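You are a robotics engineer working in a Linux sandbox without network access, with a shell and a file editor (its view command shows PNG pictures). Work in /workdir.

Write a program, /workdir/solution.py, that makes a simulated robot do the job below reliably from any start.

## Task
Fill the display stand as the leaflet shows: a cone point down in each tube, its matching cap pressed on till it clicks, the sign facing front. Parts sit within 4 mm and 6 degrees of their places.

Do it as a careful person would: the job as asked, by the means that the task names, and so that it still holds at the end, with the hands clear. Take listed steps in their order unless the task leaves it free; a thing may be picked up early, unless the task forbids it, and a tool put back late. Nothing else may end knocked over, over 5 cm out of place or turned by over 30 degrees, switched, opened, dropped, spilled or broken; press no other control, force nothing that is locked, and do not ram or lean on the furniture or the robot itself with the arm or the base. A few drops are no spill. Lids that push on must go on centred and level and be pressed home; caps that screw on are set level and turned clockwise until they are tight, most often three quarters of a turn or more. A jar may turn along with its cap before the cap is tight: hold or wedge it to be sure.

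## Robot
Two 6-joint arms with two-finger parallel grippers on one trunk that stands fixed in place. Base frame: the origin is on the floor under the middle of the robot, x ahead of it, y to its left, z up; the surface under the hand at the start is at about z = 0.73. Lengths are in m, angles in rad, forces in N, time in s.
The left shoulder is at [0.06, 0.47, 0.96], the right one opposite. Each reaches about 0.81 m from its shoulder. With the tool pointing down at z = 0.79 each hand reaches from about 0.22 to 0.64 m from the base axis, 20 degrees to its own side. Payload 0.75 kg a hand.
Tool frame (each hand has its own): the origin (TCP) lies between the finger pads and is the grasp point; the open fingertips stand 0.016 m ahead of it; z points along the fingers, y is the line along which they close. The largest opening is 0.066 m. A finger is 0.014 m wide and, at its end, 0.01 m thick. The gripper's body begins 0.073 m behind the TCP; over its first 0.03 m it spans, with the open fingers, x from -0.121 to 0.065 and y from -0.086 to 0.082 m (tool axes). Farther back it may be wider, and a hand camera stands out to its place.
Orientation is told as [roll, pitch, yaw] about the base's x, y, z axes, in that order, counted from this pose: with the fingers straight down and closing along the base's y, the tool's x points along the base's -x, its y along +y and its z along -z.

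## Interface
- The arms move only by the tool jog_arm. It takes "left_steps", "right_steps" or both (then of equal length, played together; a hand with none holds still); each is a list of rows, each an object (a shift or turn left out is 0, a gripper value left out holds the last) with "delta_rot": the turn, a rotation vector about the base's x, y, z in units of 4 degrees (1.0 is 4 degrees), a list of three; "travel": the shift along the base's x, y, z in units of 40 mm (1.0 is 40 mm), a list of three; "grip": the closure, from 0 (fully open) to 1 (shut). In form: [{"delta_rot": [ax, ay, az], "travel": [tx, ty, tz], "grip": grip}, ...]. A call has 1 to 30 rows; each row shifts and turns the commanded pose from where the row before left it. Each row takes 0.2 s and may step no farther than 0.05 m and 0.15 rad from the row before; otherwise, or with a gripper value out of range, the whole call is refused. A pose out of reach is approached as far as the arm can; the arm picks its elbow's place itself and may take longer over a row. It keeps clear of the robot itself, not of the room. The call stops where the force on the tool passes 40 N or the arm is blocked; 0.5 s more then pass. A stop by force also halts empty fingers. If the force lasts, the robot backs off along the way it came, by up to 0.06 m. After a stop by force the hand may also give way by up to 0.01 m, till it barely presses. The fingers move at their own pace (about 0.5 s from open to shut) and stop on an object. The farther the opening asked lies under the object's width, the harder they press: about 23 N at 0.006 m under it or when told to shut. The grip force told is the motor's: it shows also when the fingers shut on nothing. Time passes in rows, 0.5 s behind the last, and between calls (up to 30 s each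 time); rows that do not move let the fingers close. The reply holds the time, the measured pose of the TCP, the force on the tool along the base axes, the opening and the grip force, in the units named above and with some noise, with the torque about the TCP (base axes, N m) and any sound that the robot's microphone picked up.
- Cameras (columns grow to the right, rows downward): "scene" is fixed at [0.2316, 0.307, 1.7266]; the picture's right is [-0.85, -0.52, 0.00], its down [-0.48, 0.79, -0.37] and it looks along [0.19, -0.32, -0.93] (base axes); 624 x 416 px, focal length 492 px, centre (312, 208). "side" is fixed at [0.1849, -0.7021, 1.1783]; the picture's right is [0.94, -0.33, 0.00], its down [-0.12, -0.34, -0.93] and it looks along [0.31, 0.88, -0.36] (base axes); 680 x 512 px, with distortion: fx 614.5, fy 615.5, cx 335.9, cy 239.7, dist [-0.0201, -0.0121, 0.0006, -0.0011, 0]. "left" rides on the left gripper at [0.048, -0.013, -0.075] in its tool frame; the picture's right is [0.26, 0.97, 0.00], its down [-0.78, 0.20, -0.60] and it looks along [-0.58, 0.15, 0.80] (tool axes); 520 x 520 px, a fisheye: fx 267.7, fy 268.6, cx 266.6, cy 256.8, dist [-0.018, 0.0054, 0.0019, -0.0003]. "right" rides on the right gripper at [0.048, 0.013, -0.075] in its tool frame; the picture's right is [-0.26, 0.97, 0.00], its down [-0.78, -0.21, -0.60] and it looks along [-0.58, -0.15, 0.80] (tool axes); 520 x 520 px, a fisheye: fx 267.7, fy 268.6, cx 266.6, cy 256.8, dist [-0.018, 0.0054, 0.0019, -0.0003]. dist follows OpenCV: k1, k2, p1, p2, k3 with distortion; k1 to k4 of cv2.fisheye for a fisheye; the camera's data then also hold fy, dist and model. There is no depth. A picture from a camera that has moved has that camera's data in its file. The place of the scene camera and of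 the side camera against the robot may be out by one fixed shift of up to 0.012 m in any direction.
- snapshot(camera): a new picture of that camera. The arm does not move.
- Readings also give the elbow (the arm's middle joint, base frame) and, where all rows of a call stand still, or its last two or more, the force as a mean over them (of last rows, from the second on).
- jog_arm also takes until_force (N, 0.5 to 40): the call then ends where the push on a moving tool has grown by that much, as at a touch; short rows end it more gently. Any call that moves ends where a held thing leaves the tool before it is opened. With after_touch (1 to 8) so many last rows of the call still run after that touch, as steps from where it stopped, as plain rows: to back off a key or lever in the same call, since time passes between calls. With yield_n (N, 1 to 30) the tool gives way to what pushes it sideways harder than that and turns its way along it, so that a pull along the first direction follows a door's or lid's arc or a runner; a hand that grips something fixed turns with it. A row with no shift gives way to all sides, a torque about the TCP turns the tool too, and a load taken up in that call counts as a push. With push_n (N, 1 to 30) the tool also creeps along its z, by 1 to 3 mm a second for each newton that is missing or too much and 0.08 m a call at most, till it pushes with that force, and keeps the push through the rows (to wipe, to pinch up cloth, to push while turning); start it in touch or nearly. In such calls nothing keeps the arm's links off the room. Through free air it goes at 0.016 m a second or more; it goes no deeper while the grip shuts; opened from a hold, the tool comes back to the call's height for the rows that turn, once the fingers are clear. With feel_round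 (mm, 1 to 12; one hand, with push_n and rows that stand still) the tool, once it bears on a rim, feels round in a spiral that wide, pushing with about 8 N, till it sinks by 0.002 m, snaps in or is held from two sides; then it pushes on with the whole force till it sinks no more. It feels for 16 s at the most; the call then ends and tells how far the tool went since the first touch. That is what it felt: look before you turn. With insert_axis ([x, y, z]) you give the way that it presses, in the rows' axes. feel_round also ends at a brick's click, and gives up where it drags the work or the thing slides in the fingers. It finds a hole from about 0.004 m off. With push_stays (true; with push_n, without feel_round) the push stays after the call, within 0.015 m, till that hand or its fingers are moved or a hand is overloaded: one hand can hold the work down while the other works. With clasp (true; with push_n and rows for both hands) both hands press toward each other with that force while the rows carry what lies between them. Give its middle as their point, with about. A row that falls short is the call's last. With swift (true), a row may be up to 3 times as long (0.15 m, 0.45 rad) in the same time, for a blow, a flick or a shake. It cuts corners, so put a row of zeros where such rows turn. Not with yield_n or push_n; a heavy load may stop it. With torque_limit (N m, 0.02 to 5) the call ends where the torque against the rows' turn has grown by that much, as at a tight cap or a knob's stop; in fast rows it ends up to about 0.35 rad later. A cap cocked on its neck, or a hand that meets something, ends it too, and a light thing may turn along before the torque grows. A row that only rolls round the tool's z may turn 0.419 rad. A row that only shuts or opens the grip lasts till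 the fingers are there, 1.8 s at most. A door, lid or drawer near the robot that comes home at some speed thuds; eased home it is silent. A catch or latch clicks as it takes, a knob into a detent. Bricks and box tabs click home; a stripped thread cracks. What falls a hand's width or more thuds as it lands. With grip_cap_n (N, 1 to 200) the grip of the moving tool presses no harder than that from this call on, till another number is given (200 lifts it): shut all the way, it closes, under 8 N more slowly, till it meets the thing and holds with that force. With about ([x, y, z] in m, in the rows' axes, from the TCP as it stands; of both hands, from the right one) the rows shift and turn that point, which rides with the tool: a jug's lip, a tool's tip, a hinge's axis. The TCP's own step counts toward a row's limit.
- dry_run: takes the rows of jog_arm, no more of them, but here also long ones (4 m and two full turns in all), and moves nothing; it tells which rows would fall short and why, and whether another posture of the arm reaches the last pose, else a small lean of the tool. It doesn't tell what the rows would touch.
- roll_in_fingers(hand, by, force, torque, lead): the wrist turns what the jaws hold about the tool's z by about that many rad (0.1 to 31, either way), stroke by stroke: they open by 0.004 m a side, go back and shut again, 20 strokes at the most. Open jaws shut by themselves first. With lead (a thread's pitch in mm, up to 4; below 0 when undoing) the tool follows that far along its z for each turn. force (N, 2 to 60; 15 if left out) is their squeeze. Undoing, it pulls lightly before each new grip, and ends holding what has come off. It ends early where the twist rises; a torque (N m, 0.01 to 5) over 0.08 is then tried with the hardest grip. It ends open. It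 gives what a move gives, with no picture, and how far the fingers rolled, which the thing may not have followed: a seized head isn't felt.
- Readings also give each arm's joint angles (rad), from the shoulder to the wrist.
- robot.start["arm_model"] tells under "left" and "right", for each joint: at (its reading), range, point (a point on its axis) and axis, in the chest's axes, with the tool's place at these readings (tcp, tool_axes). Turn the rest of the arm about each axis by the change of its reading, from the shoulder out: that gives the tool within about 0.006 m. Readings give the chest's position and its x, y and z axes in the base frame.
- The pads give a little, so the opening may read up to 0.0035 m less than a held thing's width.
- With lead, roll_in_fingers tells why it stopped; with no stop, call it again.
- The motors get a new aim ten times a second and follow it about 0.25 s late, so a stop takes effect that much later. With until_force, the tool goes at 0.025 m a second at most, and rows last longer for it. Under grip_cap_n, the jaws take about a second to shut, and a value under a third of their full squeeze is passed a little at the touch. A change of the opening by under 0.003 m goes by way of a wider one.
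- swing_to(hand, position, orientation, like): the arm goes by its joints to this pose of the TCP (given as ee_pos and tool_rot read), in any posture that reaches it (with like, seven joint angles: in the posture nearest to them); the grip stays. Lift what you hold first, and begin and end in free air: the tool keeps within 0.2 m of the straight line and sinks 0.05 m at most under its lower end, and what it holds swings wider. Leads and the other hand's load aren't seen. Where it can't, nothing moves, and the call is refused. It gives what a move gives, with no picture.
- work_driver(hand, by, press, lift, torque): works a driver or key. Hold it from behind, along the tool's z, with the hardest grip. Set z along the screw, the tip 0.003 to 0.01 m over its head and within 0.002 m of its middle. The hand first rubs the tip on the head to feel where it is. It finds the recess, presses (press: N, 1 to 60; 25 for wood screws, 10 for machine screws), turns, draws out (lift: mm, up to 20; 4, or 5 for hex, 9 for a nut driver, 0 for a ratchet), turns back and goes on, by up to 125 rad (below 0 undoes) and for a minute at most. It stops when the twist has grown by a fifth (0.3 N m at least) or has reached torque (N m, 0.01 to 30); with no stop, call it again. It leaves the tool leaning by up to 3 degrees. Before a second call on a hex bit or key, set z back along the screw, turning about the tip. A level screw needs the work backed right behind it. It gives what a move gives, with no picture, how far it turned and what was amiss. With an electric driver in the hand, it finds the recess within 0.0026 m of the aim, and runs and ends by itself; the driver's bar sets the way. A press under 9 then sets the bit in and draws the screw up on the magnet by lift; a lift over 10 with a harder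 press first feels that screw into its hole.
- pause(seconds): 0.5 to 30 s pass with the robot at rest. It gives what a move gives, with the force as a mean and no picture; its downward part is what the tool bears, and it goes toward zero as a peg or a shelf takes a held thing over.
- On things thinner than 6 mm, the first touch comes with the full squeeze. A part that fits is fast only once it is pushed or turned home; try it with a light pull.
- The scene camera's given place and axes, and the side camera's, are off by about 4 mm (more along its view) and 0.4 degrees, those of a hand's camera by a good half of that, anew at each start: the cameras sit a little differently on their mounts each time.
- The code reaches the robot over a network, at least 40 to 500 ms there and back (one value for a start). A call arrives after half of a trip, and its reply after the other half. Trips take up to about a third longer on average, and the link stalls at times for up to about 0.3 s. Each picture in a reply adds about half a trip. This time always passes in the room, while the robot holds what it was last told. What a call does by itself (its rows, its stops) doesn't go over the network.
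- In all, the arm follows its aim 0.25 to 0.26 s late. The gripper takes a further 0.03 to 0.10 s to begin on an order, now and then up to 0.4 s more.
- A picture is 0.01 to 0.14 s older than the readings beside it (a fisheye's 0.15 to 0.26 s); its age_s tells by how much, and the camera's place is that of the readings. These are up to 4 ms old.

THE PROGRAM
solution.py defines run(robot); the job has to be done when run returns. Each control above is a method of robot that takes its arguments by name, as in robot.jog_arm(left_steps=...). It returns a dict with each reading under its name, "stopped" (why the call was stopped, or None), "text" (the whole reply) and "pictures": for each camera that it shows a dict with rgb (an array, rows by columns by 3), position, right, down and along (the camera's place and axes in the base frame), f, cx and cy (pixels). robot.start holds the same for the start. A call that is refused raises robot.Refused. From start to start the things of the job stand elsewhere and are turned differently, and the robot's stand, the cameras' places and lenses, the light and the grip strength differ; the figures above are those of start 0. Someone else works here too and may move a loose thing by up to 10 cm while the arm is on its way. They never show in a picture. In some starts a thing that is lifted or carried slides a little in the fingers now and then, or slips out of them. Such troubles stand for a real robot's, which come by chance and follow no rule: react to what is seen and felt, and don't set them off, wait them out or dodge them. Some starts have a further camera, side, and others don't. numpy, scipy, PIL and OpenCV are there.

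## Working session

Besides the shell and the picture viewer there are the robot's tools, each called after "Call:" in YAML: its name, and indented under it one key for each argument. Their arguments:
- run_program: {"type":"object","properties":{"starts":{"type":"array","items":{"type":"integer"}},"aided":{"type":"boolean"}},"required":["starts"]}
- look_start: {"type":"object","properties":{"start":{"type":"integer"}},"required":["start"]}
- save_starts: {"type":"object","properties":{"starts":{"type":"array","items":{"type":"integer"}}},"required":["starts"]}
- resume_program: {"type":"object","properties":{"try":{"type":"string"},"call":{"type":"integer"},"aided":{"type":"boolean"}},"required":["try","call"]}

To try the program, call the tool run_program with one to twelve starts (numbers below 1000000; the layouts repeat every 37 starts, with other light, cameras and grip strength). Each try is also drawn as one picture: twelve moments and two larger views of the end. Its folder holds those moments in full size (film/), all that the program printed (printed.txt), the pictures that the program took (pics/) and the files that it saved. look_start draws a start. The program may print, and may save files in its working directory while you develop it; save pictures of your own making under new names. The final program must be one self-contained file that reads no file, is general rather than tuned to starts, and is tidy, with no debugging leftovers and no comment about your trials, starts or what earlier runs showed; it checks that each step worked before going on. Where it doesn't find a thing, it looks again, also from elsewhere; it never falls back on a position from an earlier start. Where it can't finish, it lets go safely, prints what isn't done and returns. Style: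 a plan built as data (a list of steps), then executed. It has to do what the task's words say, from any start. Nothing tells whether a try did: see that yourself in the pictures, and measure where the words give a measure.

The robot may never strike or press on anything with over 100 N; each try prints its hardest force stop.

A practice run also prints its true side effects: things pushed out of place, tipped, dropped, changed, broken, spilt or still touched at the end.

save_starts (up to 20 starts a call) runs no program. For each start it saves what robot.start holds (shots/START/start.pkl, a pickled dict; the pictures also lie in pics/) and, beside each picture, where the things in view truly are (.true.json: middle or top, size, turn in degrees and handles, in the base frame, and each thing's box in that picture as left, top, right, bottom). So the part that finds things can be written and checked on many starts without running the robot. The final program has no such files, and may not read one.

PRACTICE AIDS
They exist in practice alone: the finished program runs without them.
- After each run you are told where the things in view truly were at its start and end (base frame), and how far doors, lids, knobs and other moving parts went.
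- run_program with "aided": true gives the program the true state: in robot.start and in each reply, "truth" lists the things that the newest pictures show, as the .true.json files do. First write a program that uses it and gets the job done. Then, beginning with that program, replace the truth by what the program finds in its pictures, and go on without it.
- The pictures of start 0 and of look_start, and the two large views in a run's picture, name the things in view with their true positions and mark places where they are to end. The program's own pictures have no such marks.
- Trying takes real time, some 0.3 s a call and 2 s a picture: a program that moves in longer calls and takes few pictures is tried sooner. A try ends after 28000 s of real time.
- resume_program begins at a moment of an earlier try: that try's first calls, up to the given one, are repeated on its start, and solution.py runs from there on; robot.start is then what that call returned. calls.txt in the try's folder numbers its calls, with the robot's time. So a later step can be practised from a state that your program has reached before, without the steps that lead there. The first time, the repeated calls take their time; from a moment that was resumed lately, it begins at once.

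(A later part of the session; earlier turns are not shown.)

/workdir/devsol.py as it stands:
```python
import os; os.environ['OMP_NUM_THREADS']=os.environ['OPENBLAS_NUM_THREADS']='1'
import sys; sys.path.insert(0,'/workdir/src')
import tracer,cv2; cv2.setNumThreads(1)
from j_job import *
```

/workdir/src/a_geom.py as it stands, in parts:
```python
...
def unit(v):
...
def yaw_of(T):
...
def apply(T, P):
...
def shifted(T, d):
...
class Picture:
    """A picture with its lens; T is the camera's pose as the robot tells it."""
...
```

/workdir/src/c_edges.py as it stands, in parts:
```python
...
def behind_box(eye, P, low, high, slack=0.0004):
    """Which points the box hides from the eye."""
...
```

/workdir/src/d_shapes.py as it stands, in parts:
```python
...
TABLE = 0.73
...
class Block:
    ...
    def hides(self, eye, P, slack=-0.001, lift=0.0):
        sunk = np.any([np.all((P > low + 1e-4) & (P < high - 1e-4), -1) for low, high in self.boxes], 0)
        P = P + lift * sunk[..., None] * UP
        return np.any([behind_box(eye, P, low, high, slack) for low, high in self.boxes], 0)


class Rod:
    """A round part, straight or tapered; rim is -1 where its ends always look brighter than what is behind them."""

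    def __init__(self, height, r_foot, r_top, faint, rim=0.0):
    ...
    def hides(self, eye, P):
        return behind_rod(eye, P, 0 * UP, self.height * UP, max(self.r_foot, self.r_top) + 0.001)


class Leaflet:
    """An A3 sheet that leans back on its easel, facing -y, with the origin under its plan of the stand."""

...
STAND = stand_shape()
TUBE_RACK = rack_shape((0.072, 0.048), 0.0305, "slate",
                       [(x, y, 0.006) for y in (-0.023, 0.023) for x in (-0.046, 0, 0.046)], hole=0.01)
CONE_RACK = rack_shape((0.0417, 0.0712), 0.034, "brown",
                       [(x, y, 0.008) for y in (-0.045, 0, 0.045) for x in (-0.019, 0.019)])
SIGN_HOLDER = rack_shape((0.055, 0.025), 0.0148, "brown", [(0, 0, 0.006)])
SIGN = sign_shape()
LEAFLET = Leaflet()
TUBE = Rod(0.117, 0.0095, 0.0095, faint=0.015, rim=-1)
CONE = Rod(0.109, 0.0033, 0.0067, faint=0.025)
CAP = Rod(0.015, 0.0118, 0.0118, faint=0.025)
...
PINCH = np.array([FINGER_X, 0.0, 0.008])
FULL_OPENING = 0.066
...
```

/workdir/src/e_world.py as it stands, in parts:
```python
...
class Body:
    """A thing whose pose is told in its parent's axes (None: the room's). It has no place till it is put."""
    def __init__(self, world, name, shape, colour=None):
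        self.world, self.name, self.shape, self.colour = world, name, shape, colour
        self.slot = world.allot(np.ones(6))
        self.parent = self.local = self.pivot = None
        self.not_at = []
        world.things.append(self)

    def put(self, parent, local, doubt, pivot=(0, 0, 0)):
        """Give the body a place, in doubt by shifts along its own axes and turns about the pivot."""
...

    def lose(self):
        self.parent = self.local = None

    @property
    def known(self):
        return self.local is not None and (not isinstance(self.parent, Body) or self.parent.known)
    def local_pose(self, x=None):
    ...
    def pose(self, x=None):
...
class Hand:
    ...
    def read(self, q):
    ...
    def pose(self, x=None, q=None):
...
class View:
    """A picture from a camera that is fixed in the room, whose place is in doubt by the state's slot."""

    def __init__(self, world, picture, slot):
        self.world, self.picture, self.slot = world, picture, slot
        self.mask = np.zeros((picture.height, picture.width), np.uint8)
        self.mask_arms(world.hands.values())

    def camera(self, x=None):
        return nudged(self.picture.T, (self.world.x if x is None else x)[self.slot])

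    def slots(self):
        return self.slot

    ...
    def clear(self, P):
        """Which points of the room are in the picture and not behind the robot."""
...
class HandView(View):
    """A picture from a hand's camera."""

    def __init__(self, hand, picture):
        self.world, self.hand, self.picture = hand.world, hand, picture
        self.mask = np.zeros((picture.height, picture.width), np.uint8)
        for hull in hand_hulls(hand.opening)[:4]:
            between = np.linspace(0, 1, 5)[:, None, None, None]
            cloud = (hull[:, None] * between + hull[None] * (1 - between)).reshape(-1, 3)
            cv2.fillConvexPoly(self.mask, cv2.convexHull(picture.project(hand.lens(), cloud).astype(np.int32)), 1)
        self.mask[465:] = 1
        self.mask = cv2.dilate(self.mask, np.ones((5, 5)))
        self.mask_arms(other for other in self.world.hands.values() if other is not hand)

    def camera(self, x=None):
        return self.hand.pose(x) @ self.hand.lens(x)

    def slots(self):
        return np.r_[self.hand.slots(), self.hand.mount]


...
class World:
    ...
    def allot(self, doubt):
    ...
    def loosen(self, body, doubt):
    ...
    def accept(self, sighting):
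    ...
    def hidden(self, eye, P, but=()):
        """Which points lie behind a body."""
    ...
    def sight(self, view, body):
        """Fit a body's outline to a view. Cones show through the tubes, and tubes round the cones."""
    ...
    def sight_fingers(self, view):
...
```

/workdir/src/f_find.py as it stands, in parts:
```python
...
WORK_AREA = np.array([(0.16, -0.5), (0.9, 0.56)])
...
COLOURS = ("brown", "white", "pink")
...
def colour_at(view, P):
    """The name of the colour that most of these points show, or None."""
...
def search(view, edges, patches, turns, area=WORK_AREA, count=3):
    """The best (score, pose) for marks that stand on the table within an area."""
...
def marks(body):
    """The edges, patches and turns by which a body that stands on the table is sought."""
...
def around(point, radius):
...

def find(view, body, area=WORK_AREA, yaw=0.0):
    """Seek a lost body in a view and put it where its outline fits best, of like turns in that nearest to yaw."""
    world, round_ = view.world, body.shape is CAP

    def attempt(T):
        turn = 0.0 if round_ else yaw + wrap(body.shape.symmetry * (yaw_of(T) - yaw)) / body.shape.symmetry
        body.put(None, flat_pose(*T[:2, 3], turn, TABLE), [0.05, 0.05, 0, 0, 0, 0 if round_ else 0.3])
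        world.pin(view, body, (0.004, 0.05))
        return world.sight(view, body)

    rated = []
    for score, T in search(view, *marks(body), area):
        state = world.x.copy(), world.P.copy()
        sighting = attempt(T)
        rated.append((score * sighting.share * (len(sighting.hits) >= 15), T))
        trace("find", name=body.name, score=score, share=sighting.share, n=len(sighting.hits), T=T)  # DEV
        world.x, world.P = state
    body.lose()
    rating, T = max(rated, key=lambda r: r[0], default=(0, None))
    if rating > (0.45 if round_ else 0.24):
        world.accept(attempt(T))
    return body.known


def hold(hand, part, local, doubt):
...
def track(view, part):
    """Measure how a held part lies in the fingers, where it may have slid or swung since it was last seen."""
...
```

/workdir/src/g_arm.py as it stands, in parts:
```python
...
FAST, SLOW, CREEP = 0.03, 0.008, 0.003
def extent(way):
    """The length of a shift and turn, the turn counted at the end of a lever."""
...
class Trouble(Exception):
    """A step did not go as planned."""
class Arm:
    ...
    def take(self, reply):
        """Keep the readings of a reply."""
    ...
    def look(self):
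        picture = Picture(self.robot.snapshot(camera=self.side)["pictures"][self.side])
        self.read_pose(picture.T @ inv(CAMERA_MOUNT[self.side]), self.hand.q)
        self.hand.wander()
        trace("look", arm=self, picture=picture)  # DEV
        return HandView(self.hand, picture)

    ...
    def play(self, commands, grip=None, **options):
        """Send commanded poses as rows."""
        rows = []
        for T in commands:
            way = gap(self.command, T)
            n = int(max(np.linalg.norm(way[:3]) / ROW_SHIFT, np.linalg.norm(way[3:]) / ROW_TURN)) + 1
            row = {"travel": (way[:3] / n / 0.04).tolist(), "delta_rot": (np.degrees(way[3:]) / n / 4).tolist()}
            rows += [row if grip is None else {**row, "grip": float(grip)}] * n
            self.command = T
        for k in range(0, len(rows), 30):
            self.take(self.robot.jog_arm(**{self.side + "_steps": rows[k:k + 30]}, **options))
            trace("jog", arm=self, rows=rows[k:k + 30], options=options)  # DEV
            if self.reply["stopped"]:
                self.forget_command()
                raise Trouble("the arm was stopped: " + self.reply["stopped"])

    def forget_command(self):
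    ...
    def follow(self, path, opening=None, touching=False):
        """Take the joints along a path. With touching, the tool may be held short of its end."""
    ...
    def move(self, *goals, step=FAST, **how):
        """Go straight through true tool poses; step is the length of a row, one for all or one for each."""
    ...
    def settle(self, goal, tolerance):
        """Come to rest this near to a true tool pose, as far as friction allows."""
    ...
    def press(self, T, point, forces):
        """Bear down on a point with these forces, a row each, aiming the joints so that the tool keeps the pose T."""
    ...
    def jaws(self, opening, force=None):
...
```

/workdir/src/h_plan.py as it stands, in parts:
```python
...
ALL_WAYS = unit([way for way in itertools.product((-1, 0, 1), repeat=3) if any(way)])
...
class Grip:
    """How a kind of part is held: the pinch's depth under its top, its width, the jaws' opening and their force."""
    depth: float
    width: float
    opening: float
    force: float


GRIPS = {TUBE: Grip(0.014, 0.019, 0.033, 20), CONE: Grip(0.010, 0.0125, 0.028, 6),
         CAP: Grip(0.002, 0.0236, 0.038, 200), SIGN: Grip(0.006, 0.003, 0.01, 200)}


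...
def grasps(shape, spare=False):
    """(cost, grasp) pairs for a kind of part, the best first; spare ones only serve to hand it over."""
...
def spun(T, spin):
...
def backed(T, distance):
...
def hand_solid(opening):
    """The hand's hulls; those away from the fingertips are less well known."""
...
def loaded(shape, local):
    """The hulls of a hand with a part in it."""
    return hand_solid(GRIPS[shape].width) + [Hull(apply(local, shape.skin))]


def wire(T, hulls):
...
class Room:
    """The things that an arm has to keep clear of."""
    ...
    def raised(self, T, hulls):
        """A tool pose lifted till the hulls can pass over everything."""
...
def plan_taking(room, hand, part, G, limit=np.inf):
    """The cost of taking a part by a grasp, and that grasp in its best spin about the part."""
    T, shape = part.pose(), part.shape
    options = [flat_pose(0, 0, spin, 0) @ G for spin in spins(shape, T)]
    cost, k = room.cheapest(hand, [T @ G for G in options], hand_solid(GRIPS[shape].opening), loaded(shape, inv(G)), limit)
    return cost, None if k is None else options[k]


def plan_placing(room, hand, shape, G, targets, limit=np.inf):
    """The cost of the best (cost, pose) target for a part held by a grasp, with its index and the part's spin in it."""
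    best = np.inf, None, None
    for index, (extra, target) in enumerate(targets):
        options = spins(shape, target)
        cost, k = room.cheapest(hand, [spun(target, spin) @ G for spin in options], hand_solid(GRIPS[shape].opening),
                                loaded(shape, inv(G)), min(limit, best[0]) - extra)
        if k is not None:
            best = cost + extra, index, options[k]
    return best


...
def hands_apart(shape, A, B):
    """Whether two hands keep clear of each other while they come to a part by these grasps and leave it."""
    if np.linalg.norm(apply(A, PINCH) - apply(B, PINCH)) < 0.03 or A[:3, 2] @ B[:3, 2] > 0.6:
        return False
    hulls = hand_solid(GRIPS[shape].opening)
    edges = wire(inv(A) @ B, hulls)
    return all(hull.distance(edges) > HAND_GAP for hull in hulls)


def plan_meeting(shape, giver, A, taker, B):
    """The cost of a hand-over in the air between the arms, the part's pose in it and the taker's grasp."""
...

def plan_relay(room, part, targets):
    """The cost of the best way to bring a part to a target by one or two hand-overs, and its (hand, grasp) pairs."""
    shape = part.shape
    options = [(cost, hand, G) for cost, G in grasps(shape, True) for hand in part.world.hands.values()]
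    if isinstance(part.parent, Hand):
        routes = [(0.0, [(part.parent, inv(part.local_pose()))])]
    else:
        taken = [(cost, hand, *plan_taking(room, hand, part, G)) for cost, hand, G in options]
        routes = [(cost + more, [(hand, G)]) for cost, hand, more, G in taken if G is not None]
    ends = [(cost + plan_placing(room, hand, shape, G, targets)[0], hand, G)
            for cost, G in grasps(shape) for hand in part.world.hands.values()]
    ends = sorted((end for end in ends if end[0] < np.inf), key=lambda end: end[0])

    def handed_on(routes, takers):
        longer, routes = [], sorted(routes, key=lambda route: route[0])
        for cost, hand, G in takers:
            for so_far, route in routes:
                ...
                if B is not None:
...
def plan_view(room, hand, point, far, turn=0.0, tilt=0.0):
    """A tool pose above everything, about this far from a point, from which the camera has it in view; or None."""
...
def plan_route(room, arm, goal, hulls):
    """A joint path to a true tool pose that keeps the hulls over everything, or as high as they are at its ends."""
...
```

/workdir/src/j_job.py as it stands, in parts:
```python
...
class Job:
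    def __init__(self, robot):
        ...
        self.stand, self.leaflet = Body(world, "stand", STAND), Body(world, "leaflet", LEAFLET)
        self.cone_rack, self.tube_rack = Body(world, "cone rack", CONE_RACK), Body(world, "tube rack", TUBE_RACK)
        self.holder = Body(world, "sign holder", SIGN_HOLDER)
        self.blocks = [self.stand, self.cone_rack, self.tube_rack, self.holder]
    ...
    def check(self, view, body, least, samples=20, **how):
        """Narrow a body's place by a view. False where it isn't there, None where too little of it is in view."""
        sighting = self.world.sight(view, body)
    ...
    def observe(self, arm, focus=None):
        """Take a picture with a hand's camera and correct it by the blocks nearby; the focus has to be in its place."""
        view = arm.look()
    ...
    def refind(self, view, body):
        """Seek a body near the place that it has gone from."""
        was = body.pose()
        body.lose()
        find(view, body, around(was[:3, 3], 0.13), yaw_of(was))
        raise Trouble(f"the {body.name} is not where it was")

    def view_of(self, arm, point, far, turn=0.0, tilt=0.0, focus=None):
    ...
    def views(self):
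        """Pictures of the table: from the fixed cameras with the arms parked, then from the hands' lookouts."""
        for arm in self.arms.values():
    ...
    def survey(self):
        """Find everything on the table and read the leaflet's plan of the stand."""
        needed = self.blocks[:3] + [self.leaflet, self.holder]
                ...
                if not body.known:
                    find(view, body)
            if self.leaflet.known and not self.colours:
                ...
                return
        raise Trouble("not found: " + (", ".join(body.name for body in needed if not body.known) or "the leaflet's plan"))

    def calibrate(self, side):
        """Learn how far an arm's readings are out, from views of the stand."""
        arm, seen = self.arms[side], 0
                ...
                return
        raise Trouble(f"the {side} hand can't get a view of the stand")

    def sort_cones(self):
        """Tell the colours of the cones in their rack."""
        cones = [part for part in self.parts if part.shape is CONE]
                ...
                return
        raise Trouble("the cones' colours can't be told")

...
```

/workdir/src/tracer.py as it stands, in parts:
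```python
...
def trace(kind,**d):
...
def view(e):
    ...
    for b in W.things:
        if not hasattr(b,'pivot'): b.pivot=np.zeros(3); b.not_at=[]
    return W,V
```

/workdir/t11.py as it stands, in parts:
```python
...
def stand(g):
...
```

```bash
cd /workdir && cp -r src src_bak1 && python - <<'E'
s=open('src/g_arm.py').read()
s=s.replace('''{**row, "grip": float(grip)}''','''{**row, "grip": float(np.clip(grip, 0, 1))}''')
s=s.replace('''            self.take(self.robot.jog_arm(**{self.side + "_steps": rows[k:k + 30]}, **options))
''','''            try:
                self.take(self.robot.jog_arm(**{self.side + "_steps": rows[k:k + 30]}, **options))
            except self.robot.Refused as refusal:
                self.forget_command()
                raise Trouble(f"a move was refused: {refusal}") from refusal
''')
open('src/g_arm.py','w').write(s)

s=open('src/h_plan.py').read()
s=s.replace('''    """How a kind of part is held: the pinch's depth under its top, its width, the jaws' opening and their force."""
    depth: float
    width: float
    opening: float
    force: float


GRIPS = {TUBE: Grip(0.014, 0.019, 0.033, 20), CONE: Grip(0.010, 0.0125, 0.028, 6),
         CAP: Grip(0.002, 0.0236, 0.038, 200), SIGN: Grip(0.006, 0.003, 0.01, 200)}
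''','''    """How a kind of part is held: the pinch's depth under its top, the jaws' force and their openings."""
    depth: float
    force: float
    to_take: float
    to_let_go: float


GRIPS = {TUBE: Grip(0.014, 20, 0.033, 0.033), CONE: Grip(0.010, 6, 0.028, 0.028),
         CAP: Grip(0.002, 200, 0.038, 0.038), SIGN: Grip(0.006, 200, 0.02, 0.008)}
''')
s=s.replace("hand_solid(GRIPS[shape].width) + [Hull","hand_solid(round(shape.width(inv(local)), 3)) + [Hull")
s=s.replace("[T @ G for G in options], hand_solid(GRIPS[shape].opening)","[T @ G for G in options], hand_solid(GRIPS[shape].to_take)")
s=s.replace("for spin in options], hand_solid(GRIPS[shape].opening)","for spin in options], hand_solid(GRIPS[shape].to_let_go)")
s=s.replace("hulls = hand_solid(GRIPS[shape].opening)","hulls = hand_solid(GRIPS[shape].to_take)")
open('src/h_plan.py','w').write(s)

s=open('src/d_shapes.py').read()
s=s.replace('''        return np.any([behind_box(eye, P, low, high, slack) for low, high in self.boxes], 0)
''','''        return np.any([behind_box(eye, P, low, high, slack) for low, high in self.boxes], 0)

    def width(self, G):
        """The width between jaws that have the pose G."""
        return float(np.ptp(self.boxes[0], axis=0)[np.argmax(np.abs(G[:3, 1]))])
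''')
s=s.replace('''max(self.r_foot, self.r_top) + 0.001)
''','''max(self.r_foot, self.r_top) + 0.001)

    def width(self, G):
        return 2 * float(np.interp(apply(G, PINCH)[2], (0, self.height), (self.r_foot, self.r_top)))
''')
open('src/d_shapes.py','w').write(s)

s=open('src/f_find.py').read()
s=s.replace('''    for score, T in search(view, *marks(body), area):
''','''    for score, T in search(view, *marks(body), area):
        if view.is_fixed and any(np.linalg.norm(T[:2, 3] - spot[:2]) < 0.02 for spot in body.not_at):
            continue
''')
open('src/f_find.py','w').write(s)
s=open('src/e_world.py').read()
s=s.replace('''whose place is in doubt by the state's slot."""

''','''whose place is in doubt by the state's slot."""

    is_fixed = True

''')
s=s.replace('''    """A picture from a hand's camera."""

''','''    """A picture from a hand's camera."""

    is_fixed = False

''')
open('src/e_world.py','w').write(s)
E
cat > src/i_cell.py <<'E'
from h_plan import *  # DEV

# ------------------------------------------------- getting about and looking

PARK = {side: pose(TOOL_DOWN, [0.25, -0.47 * SIDE[side], 1.03]) for side in SIDE}
LOOKOUTS = [(0.42, 0.15), (0.45, -0.15), (0.3, 0.3), (0.26, 0.1), (0.58, 0.25), (0.3, -0.25), (0.6, -0.1), (0.3, -0.05)]
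SEATED = np.array([0.0004, 0.0004, 0.0005, 0.012, 0.012, 0])
NUDGED = np.array([0.0007, 0.0007, 0, 0, 0, 0.008])
SHOVED = np.array([0.005, 0.005, 0, 0, 0, 0.05])


class Cell:
    """The robot and the things on its table."""

    def __init__(self, robot):
        self.robot = robot
        self.world = world = World()
        self.arms = {side: Arm(robot, world, side) for side in SIDE}
        self.cameras = {name: world.allot([0.008] * 3 + [0.005] * 3)
                        for name in ("scene", "side") if name in robot.start["pictures"]}
        self.stand, self.leaflet = Body(world, "stand", STAND), Body(world, "leaflet", LEAFLET)
        self.cone_rack, self.tube_rack = Body(world, "cone rack", CONE_RACK), Body(world, "tube rack", TUBE_RACK)
        self.holder = Body(world, "sign holder", SIGN_HOLDER)
        self.blocks = [self.stand, self.cone_rack, self.tube_rack, self.holder]
        self.parts = [Body(world, colour + " cap", CAP, colour) for colour in COLOURS * 2]
        for rack, name, shape in ((self.tube_rack, "tube", TUBE), (self.cone_rack, "cone", CONE), (self.holder, "sign", SIGN)):
            for seat in rack.shape.seats:
                self.parts.append(Body(world, name, shape))
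                self.parts[-1].put(rack, pose(None, seat), SEATED)
        self.colours = None

    def other(self, arm):
        return next(other for other in self.arms.values() if other is not arm)

    def held(self, arm):
        return next((part for part in self.parts if part.parent is arm.hand), None)

    def hulls(self, arm):
        part = self.held(arm)
        return loaded(part.shape, part.local_pose()) if part else hand_solid(round(arm.hand.opening, 3))

    def rise(self, arm):
        T = arm.hand.pose()
        high = Room(self.world).raised(T, self.hulls(arm))
        if high[2, 3] > T[2, 3] + 0.003:
            arm.move(high)

    def cross(self, arm, goal, opening=None):
        """Rise, and cross over everything to a tool pose."""
        other = self.other(arm)
        self.rise(arm)
        room = Room(self.world, more=wire(other.hand.pose(), self.hulls(other)))
        arm.follow(plan_route(room, arm, goal, self.hulls(arm)), opening=opening)

    def park(self, arm):
        if extent(gap(PARK[arm.side], arm.hand.pose())) > 0.06:
            self.cross(arm, PARK[arm.side])

    def park_both(self):
        for arm in sorted(self.arms.values(), key=lambda arm: SIDE[arm.side] * arm.hand.pose()[1, 3]):
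            self.park(arm)

    def travel(self, arm, goal, opening=None):
        """Cross to a tool pose once the other arm has made way."""
        self.park(self.other(arm))
        self.cross(arm, goal, opening)

    def check(self, view, body, least, samples=20):
        """Narrow a body's place by a view. False where it isn't there, None where too little of it is in view."""
        sighting = self.world.sight(view, body)
        trace("sight", name=body.name, sighting=sighting, slot=body.slot)  # DEV
        if len(sighting.hits) < samples:
            return None
        if sighting.share < least or sighting.surprise > 5:
            return False
        self.world.accept(sighting)
        return True

    def observe(self, arm, focus=None):
        """Take a picture with a hand's camera and correct it by the blocks nearby; the focus has to be in its place."""
        view = arm.look()
        eye = view.camera()[:3, 3]
        for block in sorted(self.blocks, key=lambda b: b is not focus):
            if not block.known or (block is not focus and np.linalg.norm(block.foot - eye) > 0.3):
                continue
            if self.check(view, block, 0.7, samples=40) is False and block is focus:
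                self.world.loosen(block, SHOVED)
                if not self.check(view, block, 0.7):
                    self.refind(view, block)
        return view

    def refind(self, view, body):
        """Seek a body near the place that it has gone from."""
        was = body.pose()
        body.lose()
        body.not_at.append(was[:3, 3])
        find(view, body, around(was[:3, 3], 0.13), yaw_of(was))
        raise Trouble(f"the {body.name} is not where it was")

    def view_of(self, arm, point, far, turn=0.0, tilt=0.0, focus=None):
        """A picture of a point from about this far; None where the arm can't get one."""
        T = plan_view(Room(self.world), arm.hand, point, far, turn, tilt)
        if T is None:
            return None
        self.travel(arm, T, opening=None if self.held(arm) else FULL_OPENING)
        return self.observe(arm, focus)

    def nearer_arm(self, point):
        return self.arms["left" if point[1] > 0 else "right"]

    def views(self):
        """Pictures of the table: from the fixed cameras with the arms parked, then from the hands' lookouts."""
        self.park_both()
        for name, slot in self.cameras.items():
            view = View(self.world, Picture(self.robot.snapshot(camera=name)["pictures"][name]), slot)
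            trace("room", view=view)  # DEV
            for block in self.blocks:
                if block.known:
                    self.check(view, block, 0.7)
            yield view
        for spot in LOOKOUTS:
            view = self.view_of(self.nearer_arm(spot), np.r_[spot, TABLE], 0.28)
            if view:
                yield view

    def seek(self, bodies, enough=all):
        """Look about till all (or any) of these bodies are known."""
        views = self.views()
        while not enough(body.known for body in bodies):
            view = next(views, None)
            if view is None:
                raise Trouble("not found: " + ", ".join(body.name for body in bodies if not body.known))
            for body in bodies:
                if not body.known:
                    find(view, body, yaw=body.last_yaw)

    def survey(self):
        """Find everything on the table and read the leaflet's plan of the stand."""
        needed = self.blocks[:3] + [self.leaflet, self.holder]
        for view in self.views():
            for body in needed + [part for part in self.parts if part.shape is CAP]:
                if not body.known:
                    find(view, body)
            if self.leaflet.known and not self.colours:
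                spots = LEAFLET.dots[:, None] + 0.003 * ALL_WAYS
                colours = [colour_at(view, apply(self.leaflet.pose(), P)) for P in spots]
                self.colours = colours if all(colours.count(colour) == 2 for colour in COLOURS) else None
            if self.colours and all(body.known for body in needed):
                return
        raise Trouble("not found: " + (", ".join(body.name for body in needed if not body.known) or "the leaflet's plan"))

    def calibrate(self, side):
        """Learn how far an arm's readings are out, from views of the stand."""
        arm, seen = self.arms[side], 0
        for far, turn, tilt in ((0.2, 0, 0.1), (0.15, 0.5, 0.3), (0.13, -0.4, 0.5), (0.2, 0.3, 0.0), (0.16, -0.2, 0.2)):
            view = self.view_of(arm, self.stand.top, far, turn, tilt, focus=self.stand)
            if view and seen == 0:
                self.world.accept(self.world.sight_fingers(view))
            seen += view is not None
            if seen == 3:
                return
        raise Trouble(f"the {side} hand can't get a view of the stand")

    def sort_cones(self):
        """Tell the colours of the cones in their rack."""
        cones, rack = [part for part in self.parts if part.shape is CONE], self.cone_rack
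        for turn, tilt in ((0, 0.3), (0.6, 0.4), (-0.6, 0.4)):
            view = self.view_of(self.nearer_arm(rack.foot), rack.top + 0.04 * UP, 0.15, turn, tilt, focus=rack)
            for cone in cones if view else ():
                P = apply(cone.pose(), np.outer(np.linspace(0.06, 0.1, 9), UP))
                cone.colour = colour_at(view, P[~self.world.hidden(view.camera()[:3, 3], P, but=(cone,))]) or cone.colour
            if all(sum(cone.colour == colour for cone in cones) == 2 for colour in COLOURS):
                return
        raise Trouble("the cones' colours can't be told")
E
python - <<'E'
s=open('/workdir/src/e_world.py').read()
s=s.replace("        self.not_at = []\n","        self.last_seen, self.not_at = None, []\n")
s=s.replace('''    def lose(self):
        self.parent = self.local = None
''','''    def lose(self):
        if self.known:
            self.last_seen = self.pose()
        self.parent = self.local = None
''')
open('/workdir/src/e_world.py','w').write(s)
s=open('/workdir/src/f_find.py').read()
s=s.replace('''def find(view, body, area=WORK_AREA, yaw=0.0):
    """Seek a lost body in a view and put it where its outline fits best, of like turns in that nearest to yaw."""
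    world, round_ = view.world, body.shape is CAP
''','''def find(view, body, area=WORK_AREA):
    """Seek a lost body in a view and put it where its outline fits best; of like turns, in the one nearest to its last."""
    world, round_, last_seen = view.world, body.shape is CAP, body.last_seen
    yaw = 0.0 if last_seen is None else yaw_of(last_seen)
''')
s=s.replace('''    body.lose()
    rating, T''','''    body.lose()
    body.last_seen = last_seen
    rating, T''')
open('/workdir/src/f_find.py','w').write(s)
s=open('/workdir/src/i_cell.py').read()
s=s.replace("find(view, body, yaw=body.last_yaw)","find(view, body)")
s=s.replace('''        was = body.pose()
        body.lose()
        body.not_at.append(was[:3, 3])
        find(view, body, around(was[:3, 3], 0.13), yaw_of(was))
''','''        was = body.foot
        body.lose()
        body.not_at.append(was)
        find(view, body, around(was, 0.13))
''')
open('/workdir/src/i_cell.py','w').write(s)
E
python show.py '015*' "[7,8,9,4,5,6]" "cols=3" 
```

```text
(no output)
```

View /workdir/v/m.png

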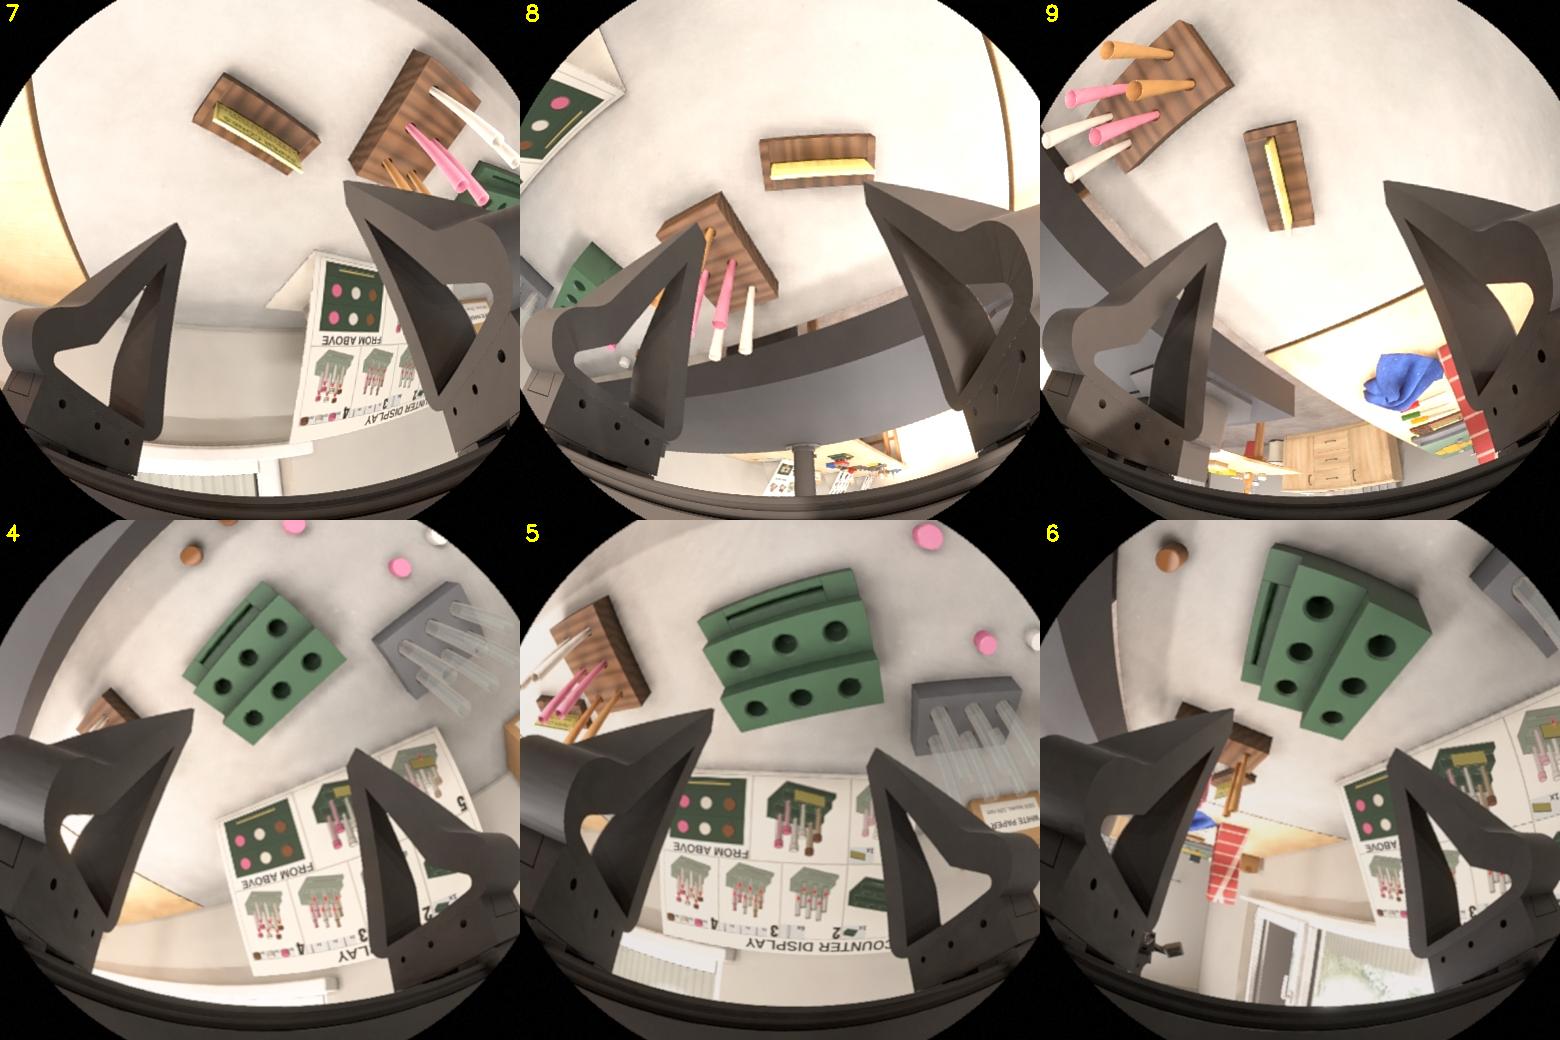

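```bash
cd /workdir && cat > src/j_job.py <<'E'
from i_cell import *  # DEV

# ---------------------------------------------------------- handling parts

HOLE_DEPTH, SLOT_DEPTH = 0.0278, 0.009
CONE_IN_TUBE, CAP_ON_TUBE = pose(None, 0.004 * UP), pose(None, 0.108 * UP)
SIGN_IN_STAND = pose(None, [0, -0.05, 0.006])
PROBES = np.array([(0, 0), (0.001, 0), (0, 0.0012), (0, -0.0012), (-0.0015, 0)])


@dataclass
class Carry:
    """A held part and the place, in another body's axes, that it is on its way to."""
    arm: Arm
    part: Body
    base: Body
    place: np.ndarray

    def aim(self, up=0.0, off=(0.0, 0.0)):
        """The tool pose that has the part this high over its place, and off it toward the wrist and sideways."""
        T = self.base.pose() @ self.place @ inv(self.part.local_pose())
        back = unit((T[:3, 0] - T[:3, 2]) * [1, 1, 0])
        return shifted(T, up * UP + off[0] * back + off[1] * np.cross(UP, back))

    def offset(self):
        return self.part.foot - (self.base.pose() @ self.place)[:3, 3]

    def height(self):
        return self.offset()[2]


class Job(Cell):
    def __init__(self, robot):
        super().__init__(robot)
        self.placed = {}

    def targets(self, base, places):
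        return [(cost, base.pose() @ place) for cost, place in places]

    def fetch(self, shape, colour, base, places, but=()):
        """Get a loose part of this kind into a hand that can bring it to one of some (cost, place) pairs on a base."""
        loose = [p for p in self.parts if p.shape is shape and p.colour == colour and p not in self.placed.values()]
        self.seek([self.stand])
        self.seek(loose, any)
        loose = [p for p in loose if isinstance(p.parent, Hand)] or [p for p in loose if p.known]
        cost, part, route = np.inf, None, None
        for plan in (plan_carry,) if shape is CAP else (plan_carry, plan_relay):
            for candidate in loose if cost > 4 else ():
                found = plan(Room(self.world, (candidate, *but)), candidate, self.targets(base, places), cost)
                if found[0] < cost:
                    (cost, route), part = found, candidate
        if part is None:
            raise Trouble("no part can be brought to its place")
        trace("note", text=f"fetch {part.name} cost {cost:.2f} " + " > ".join(f"{h.side} tilt {np.degrees(np.arccos(-G[2, 2])):.0f} at {(apply(G, PINCH) * 1000).round()}" for h, G in route))  # DEV
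        for hand, G in route:
            if not isinstance(part.parent, Hand):
                self.take(self.arms[hand.side], part, G)
            elif part.parent is not hand:
                self.hand_over(self.arms[hand.side], part, G)
        return part

    def take(self, arm, part, G):
        """Pick a part up by the grasp G, after looking at it from above."""
        grip, rack = GRIPS[part.shape], part.parent
        self.travel(arm, Room(self.world).raised(part.pose() @ G, hand_solid(grip.to_take)), opening=grip.to_take)
        self.spot(arm, part)
        if arm.hand.pose()[2, 3] > (part.pose() @ G)[2, 3] + 0.06:
            arm.move(shifted(part.pose() @ G, 0.03 * UP))
            self.spot(arm, part)
        T = part.pose() @ G
        arm.move(shifted(T, 0.022 * UP), T, step=[FAST, SLOW])
        arm.settle(T, 0.0015)
        self.shut_on(arm, part, G)
        if rack:
            self.world.loosen(rack, NUDGED)
        T = arm.hand.pose()
        arm.move(shifted(T, 0.03 * UP), Room(self.world).raised(T, self.hulls(arm)), step=[SLOW, FAST])
        self.feel(part)

    def spot(self, arm, part):
        """Make sure of the place of a part that is to be taken."""
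        view = self.observe(arm, part.parent)
        if part.parent is not None:
            self.check(view, part, 0.55)
        elif not self.check(view, part, 0.7):
            self.refind(view, part)

    def shut_on(self, arm, part, G):
        """Shut the jaws on a part: they centre it and set it square to them."""
        arm.jaws(0, GRIPS[part.shape].force)
        if not -0.004 < arm.hand.opening - part.shape.width(G) < 0.002:
            raise Trouble(f"the jaws have missed the {part.name}")
        pinch = apply(inv(arm.hand.pose()) @ part.pose() @ G, PINCH)
        local = shifted(inv(G), (pinch - PINCH) * [1, 0, 1])
        hold(arm.hand, part, local if part.shape is SIGN else spun(local, np.arctan2(-G[0, 1], G[1, 1])), PINCHED)

    def feel(self, part):
        """The jaws' opening must still be the part's width."""
        if part.parent.opening < max(part.shape.width(inv(part.local_pose())) - 0.005, 0.001):
            part.lose()
            raise Trouble(f"the {part.name} has slipped out of the hand")

    def watch(self, part, focus=None):
        """Feel and see how a held part lies in the fingers; returns the view."""
        self.feel(part)
        view = self.observe(self.arms[part.parent.side], focus)
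        track(view, part)
        return view

    def hand_over(self, taker, part, G):
        """Pass a held part to the other hand, in the air between the arms."""
        giver, grip = self.other(taker), GRIPS[part.shape]
        self.watch(part)
        _, T, G = plan_meeting(part.shape, giver.hand, inv(part.local_pose()), taker.hand, G)
        if G is None:
            raise Trouble("the hands can't meet")
        self.travel(giver, T @ inv(part.local_pose()))
        self.watch(part)
        self.cross(taker, backed(part.pose() @ G, 0.07), opening=grip.to_take)
        leaver = taker
        try:
            for distance in (0.03, 0.0):
                if not track(taker.look(), part):
                    raise Trouble(f"the {part.name} is not seen in the other hand")
                taker.move(backed(part.pose() @ G, distance), step=SLOW)
            self.shut_on(taker, part, G)
            leaver = giver
        finally:
            leaver.jaws(grip.to_take)
            leaver.move(backed(leaver.hand.pose(), 0.07), step=2 * SLOW)
        self.world.loosen(part, SLID)
        self.park(giver)

    def bring(self, part, base, places, but=()):
        """Carry a held part over the best of some (cost, place) pairs on a base, as it now lies in the fingers."""
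        arm = self.arms[part.parent.side]
        for _ in range(3):
            room, local = Room(self.world, but), part.local_pose()
            _, index, spin = plan_placing(room, arm.hand, part.shape, inv(local), self.targets(base, places))
            if index is None:
                break
            carry = Carry(arm, part, base, spun(places[index][1], spin))
            self.travel(arm, room.raised(carry.aim(), self.hulls(arm)))
            self.line_up(carry)
            if extent(gap(inv(local), inv(part.local_pose())) * [1, 1, 1, 0.2, 0.2, 0.2]) < 0.004:
                return carry
        raise Trouble(f"the {part.name} has slid in the fingers")

    def line_up(self, carry):
        """Measure the held part and what it goes into."""
        view = self.watch(carry.part, self.stand)
        if carry.base is not self.stand:
            self.check(view, carry.base, 0.6)

    def enter(self, carry, mouth, inside, lead=0.0):
        """Lower a part past a mouth, which lies this high over its place, and try beside it where it catches on the rim.

        A load bends the hand away from the wrist, so the part is led in a little on the wrist's side.
        """
        arm = carry.arm
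        for probe in PROBES:
            arm.move(carry.aim(mouth + 0.012))
            self.line_up(carry)
            off = probe + [lead, 0]
            arm.move(carry.aim(mouth + 0.004, off), carry.aim(mouth - 0.002, off), carry.aim(inside), step=CREEP, touching=True)
            trace("note", text=f"{carry.part.name} entered {(carry.offset() * 1000).round(1)} mouth {mouth * 1000:.1f} inside {inside * 1000:.1f}")  # DEV
            self.feel(carry.part)
            if carry.height() < (mouth + inside) / 2:
                return
        raise Trouble(f"the {carry.part.name} catches on the rim")

    def let_go(self, carry, seat, place):
        """Open the jaws, draw back and note the part in its place."""
        arm, part = carry.arm, carry.part
        arm.jaws(GRIPS[part.shape].to_let_go)
        part.put(carry.base, place, SEATED)
        self.placed[part.shape, seat] = part
        self.world.loosen(self.stand, NUDGED)
        arm.move(shifted(arm.hand.pose(), 0.035 * UP), step=SLOW)

    def confirm(self, shape, seat):
        """See that a part is in its place, first from where the nearer hand is."""
        part = self.placed[shape, seat]
        arm = min(self.arms.values(), key=lambda arm: np.linalg.norm(arm.hand.pose()[:3, 3] - part.top))
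        if self.check(self.observe(arm, self.stand), part, 0.55):
            return
        for turn in (0.0, 0.6, -0.6):
            view = self.view_of(arm, part.top, 0.1, turn, 0.5, focus=self.stand)
            if view and self.check(view, part, 0.55):
                return
        self.placed.pop((shape, seat)).lose()
        raise Trouble(f"the {part.name} is not in its place")

    def set_tube(self, seat):
        place = pose(None, STAND.seats[seat])
        carry = self.bring(self.fetch(TUBE, None, self.stand, [(0, place)]), self.stand, [(0, place)])
        self.enter(carry, HOLE_DEPTH, HOLE_DEPTH - 0.011, lead=0.001)
        carry.arm.move(carry.aim(), step=SLOW, touching=True)
        trace("note", text=f"tube down {(carry.offset() * 1000).round(1)}")  # DEV
        self.let_go(carry, seat, place)

    def set_cone(self, seat):
        tube = self.placed[TUBE, seat]
        places = [(20 * more, pose(None, (0.036 + more) * UP)) for more in (0, 0.012, 0.024, 0.036)]
        carry = self.bring(self.fetch(CONE, self.colours[seat], tube, places), tube, places)
        mouth = TUBE.height - carry.place[2, 3]
        self.enter(carry, mouth, mouth - 0.016)
        self.line_up(carry)
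        trace("note", text=f"cone seen {(carry.offset() * 1000).round(1)}")  # DEV
        if np.linalg.norm(carry.offset()[:2]) > TUBE.r_top or carry.height() > mouth - 0.006:
            raise Trouble("the cone has missed the tube")
        carry.arm.move(carry.aim(), step=2 * SLOW, touching=True)
        trace("note", text=f"cone down {(carry.offset() * 1000).round(1)}")  # DEV
        self.let_go(carry, seat, CONE_IN_TUBE)

    def set_cap(self, seat):
        tube, places = self.placed[TUBE, seat], [(0, CAP_ON_TUBE)]
        but = (tube, self.placed[CONE, seat])
        carry = self.bring(self.fetch(CAP, self.colours[seat], tube, places, but), tube, places, but)
        self.enter(carry, TUBE.height - CAP_ON_TUBE[2, 3], 0.002, lead=0.0005)
        arm, force, clicked = carry.arm, 0, False
        while force < 25 and not clicked:
            arm.press(carry.aim(), tube.top, force + np.array([1.5, 3.5, 5]))
            force, clicked = force + 5, "snap" in str(arm.reply.get("heard"))
            trace("note", text=f"press {force}: {(gap(carry.aim(), arm.hand.pose()) * 1000).round(1)} {arm.reply.get('heard')}")  # DEV
        arm.press(arm.hand.pose(), tube.top, [force / 2, 0, -2])
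        if not clicked:
            raise Trouble("the cap has not clicked")
        self.let_go(carry, seat, CAP_ON_TUBE)

    def set_sign(self, seat):
        places = [(cost, SIGN_IN_STAND @ pose(rot([np.radians(lean), 0, 0]), rise * UP))
                  for cost, lean, rise in ((0, 0, 0.002), (0.3, 4, 0.003), (1, 8, 0.004), (2, 12, 0.005))]
        carry = self.bring(self.fetch(SIGN, None, self.stand, places), self.stand, places)
        self.enter(carry, SIGN_IN_STAND[2, 3] + SLOT_DEPTH - carry.place[2, 3], 0.0)
        self.let_go(carry, seat, SIGN_IN_STAND)

    def install(self, shape, seat):
        """Bring a part of this kind to a seat of the stand, and see that it is there."""
        if (shape, seat) not in self.placed:
            {TUBE: self.set_tube, CONE: self.set_cone, CAP: self.set_cap, SIGN: self.set_sign}[shape](seat)
        self.confirm(shape, seat)

    def seat_order(self, side):
        """The lower tier before the upper, each from the far end, so that the hand passes over the least."""
        far = np.linalg.norm(apply(self.stand.pose(), STAND.seats) - SHOULDER[side], axis=1)
        return sorted(range(len(far)), key=lambda seat: (STAND.seats[seat, 2], -far[seat]))

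    def recover(self):
        for arm in self.arms.values():
            if not self.held(arm):
                arm.jaws(max(arm.hand.opening, 0.03))
            self.rise(arm)


# ---------------------------------------------------------------- the plan

@dataclass
class Step:
    label: str
    action: object
    args: tuple = ()


def opening_steps(job):
    return [Step("find the things and read the leaflet", job.survey)] + [
        Step(f"learn the {side} arm's errors", job.calibrate, (side,)) for side in ("right", "left")]


def filling_steps(job):
    colours = job.colours
    return ([Step(f"stand a tube in hole {k + 1}", job.install, (TUBE, k)) for k in job.seat_order("left")]
            + [Step("tell the cones' colours", job.sort_cones)]
            + [Step(f"put a {colours[k]} cone in tube {k + 1}", job.install, (CONE, k)) for k in job.seat_order("right")]
            + [Step(f"press a {colours[k]} cap on tube {k + 1}", job.install, (CAP, k)) for k in job.seat_order("left")]
            + [Step("stand the sign in its slot", job.install, (SIGN, 0)), Step("take the hands clear", job.park_both)])


def execute(job, steps):
    for step in steps:
        trace("note", text="== " + step.label)  # DEV
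        for _ in range(4):
            try:
                step.action(*step.args)
                break
            except Trouble as trouble:
                print(f"{step.label}: {trouble}")
                trace("note", text=f"TROUBLE {trouble}")  # DEV
                job.recover()
        else:
            return False
    return True


def run(robot):
    job = Job(robot)
    if execute(job, opening_steps(job)) and execute(job, filling_steps(job)):
        print("done")
E
python - <<'E'
s=open('/workdir/src/h_plan.py').read()
s=s.replace('''    best = np.inf, None
    for (cost, G), hand in itertools.product(grasps(part.shape), part.world.hands.values()):
''','''    if isinstance(part.parent, Hand):
        G = inv(part.local_pose())
        return plan_placing(room, part.parent, part.shape, G, targets, limit)[0], [(part.parent, G)]
    best = np.inf, None
    for (cost, G), hand in itertools.product(grasps(part.shape), part.world.hands.values()):
''')
s=s.replace("def plan_relay(room, part, targets):","def plan_relay(room, part, targets, limit=np.inf):")
s=s.replace("ends = sorted((end for end in ends if end[0] < np.inf), key=lambda end: end[0])","ends = sorted((end for end in ends if end[0] < limit), key=lambda end: end[0])")
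open('/workdir/src/h_plan.py','w').write(s)
s=open('/workdir/src/tracer.py').read()
s=s.replace("        if not hasattr(b,'pivot'): b.pivot=np.zeros(3); b.not_at=[]","        if not hasattr(b,'pivot'): b.pivot=np.zeros(3); b.not_at=[]\n        if not hasattr(b,'last_seen'): b.last_seen=None")
open('/workdir/src/tracer.py','w').write(s)
E
cat > e1.py <<'E'
def run(robot):
    job=Job(robot); job.survey(); job.calibrate('right'); job.calibrate('left')
    sign=job.parts[-1]; S=job.stand
    def close_up(arm):
        for turn,tilt in ((0,.5),(.7,.5)):
            job.view_of(arm,apply(S.pose(),[0,-.05,.02]),.08,turn,tilt,focus=S)
    for lean,rise in ((0,0.),(8,.003),(14,.004),(22,.005)):
        trace('note',text='== lean %d'%lean)
        places=[(0,SIGN_IN_STAND@pose(rot([np.radians(lean),0,0]),rise*UP))]
        try:
            carry=job.bring(job.fetch(SIGN,None,S,places),S,places)
            job.enter(carry,SLOT_DEPTH-rise,-.001)
            job.line_up(carry); trace('note',text='seen %s'%(1000*gap(S.pose()@SIGN_IN_STAND,sign.pose())).round(1))
            if lean==0:
                carry.arm.move(carry.aim(-.008),step=CREEP,touching=True); job.line_up(carry); trace('note',text='bottom %s'%(1000*gap(S.pose()@SIGN_IN_STAND,sign.pose())).round(1))
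                carry.arm.move(carry.aim(.001),step=CREEP,touching=True)
            job.let_go(carry,0,SIGN_IN_STAND); job.placed.clear()
            sign.put(S,SIGN_IN_STAND,[.002,.001,.003,.1,.02,.01])
            for k in range(2):
                v=job.observe(carry.arm,S) if k==0 else job.view_of(carry.arm,sign.top,.1,.5,.4,focus=S)
                if v: job.check(v,sign,.5)
            print(lean,(1000*sign.world.x[sign.slot]).round(1))
        except Trouble as t:
            print(lean,t); trace('note',text='TROUBLE %s'%t); job.recover()
    job.park_both()
E
cat devsol.py e1.py > solution.py; cd /workdir && python -c "import solution"
```

```text
(no output)
```

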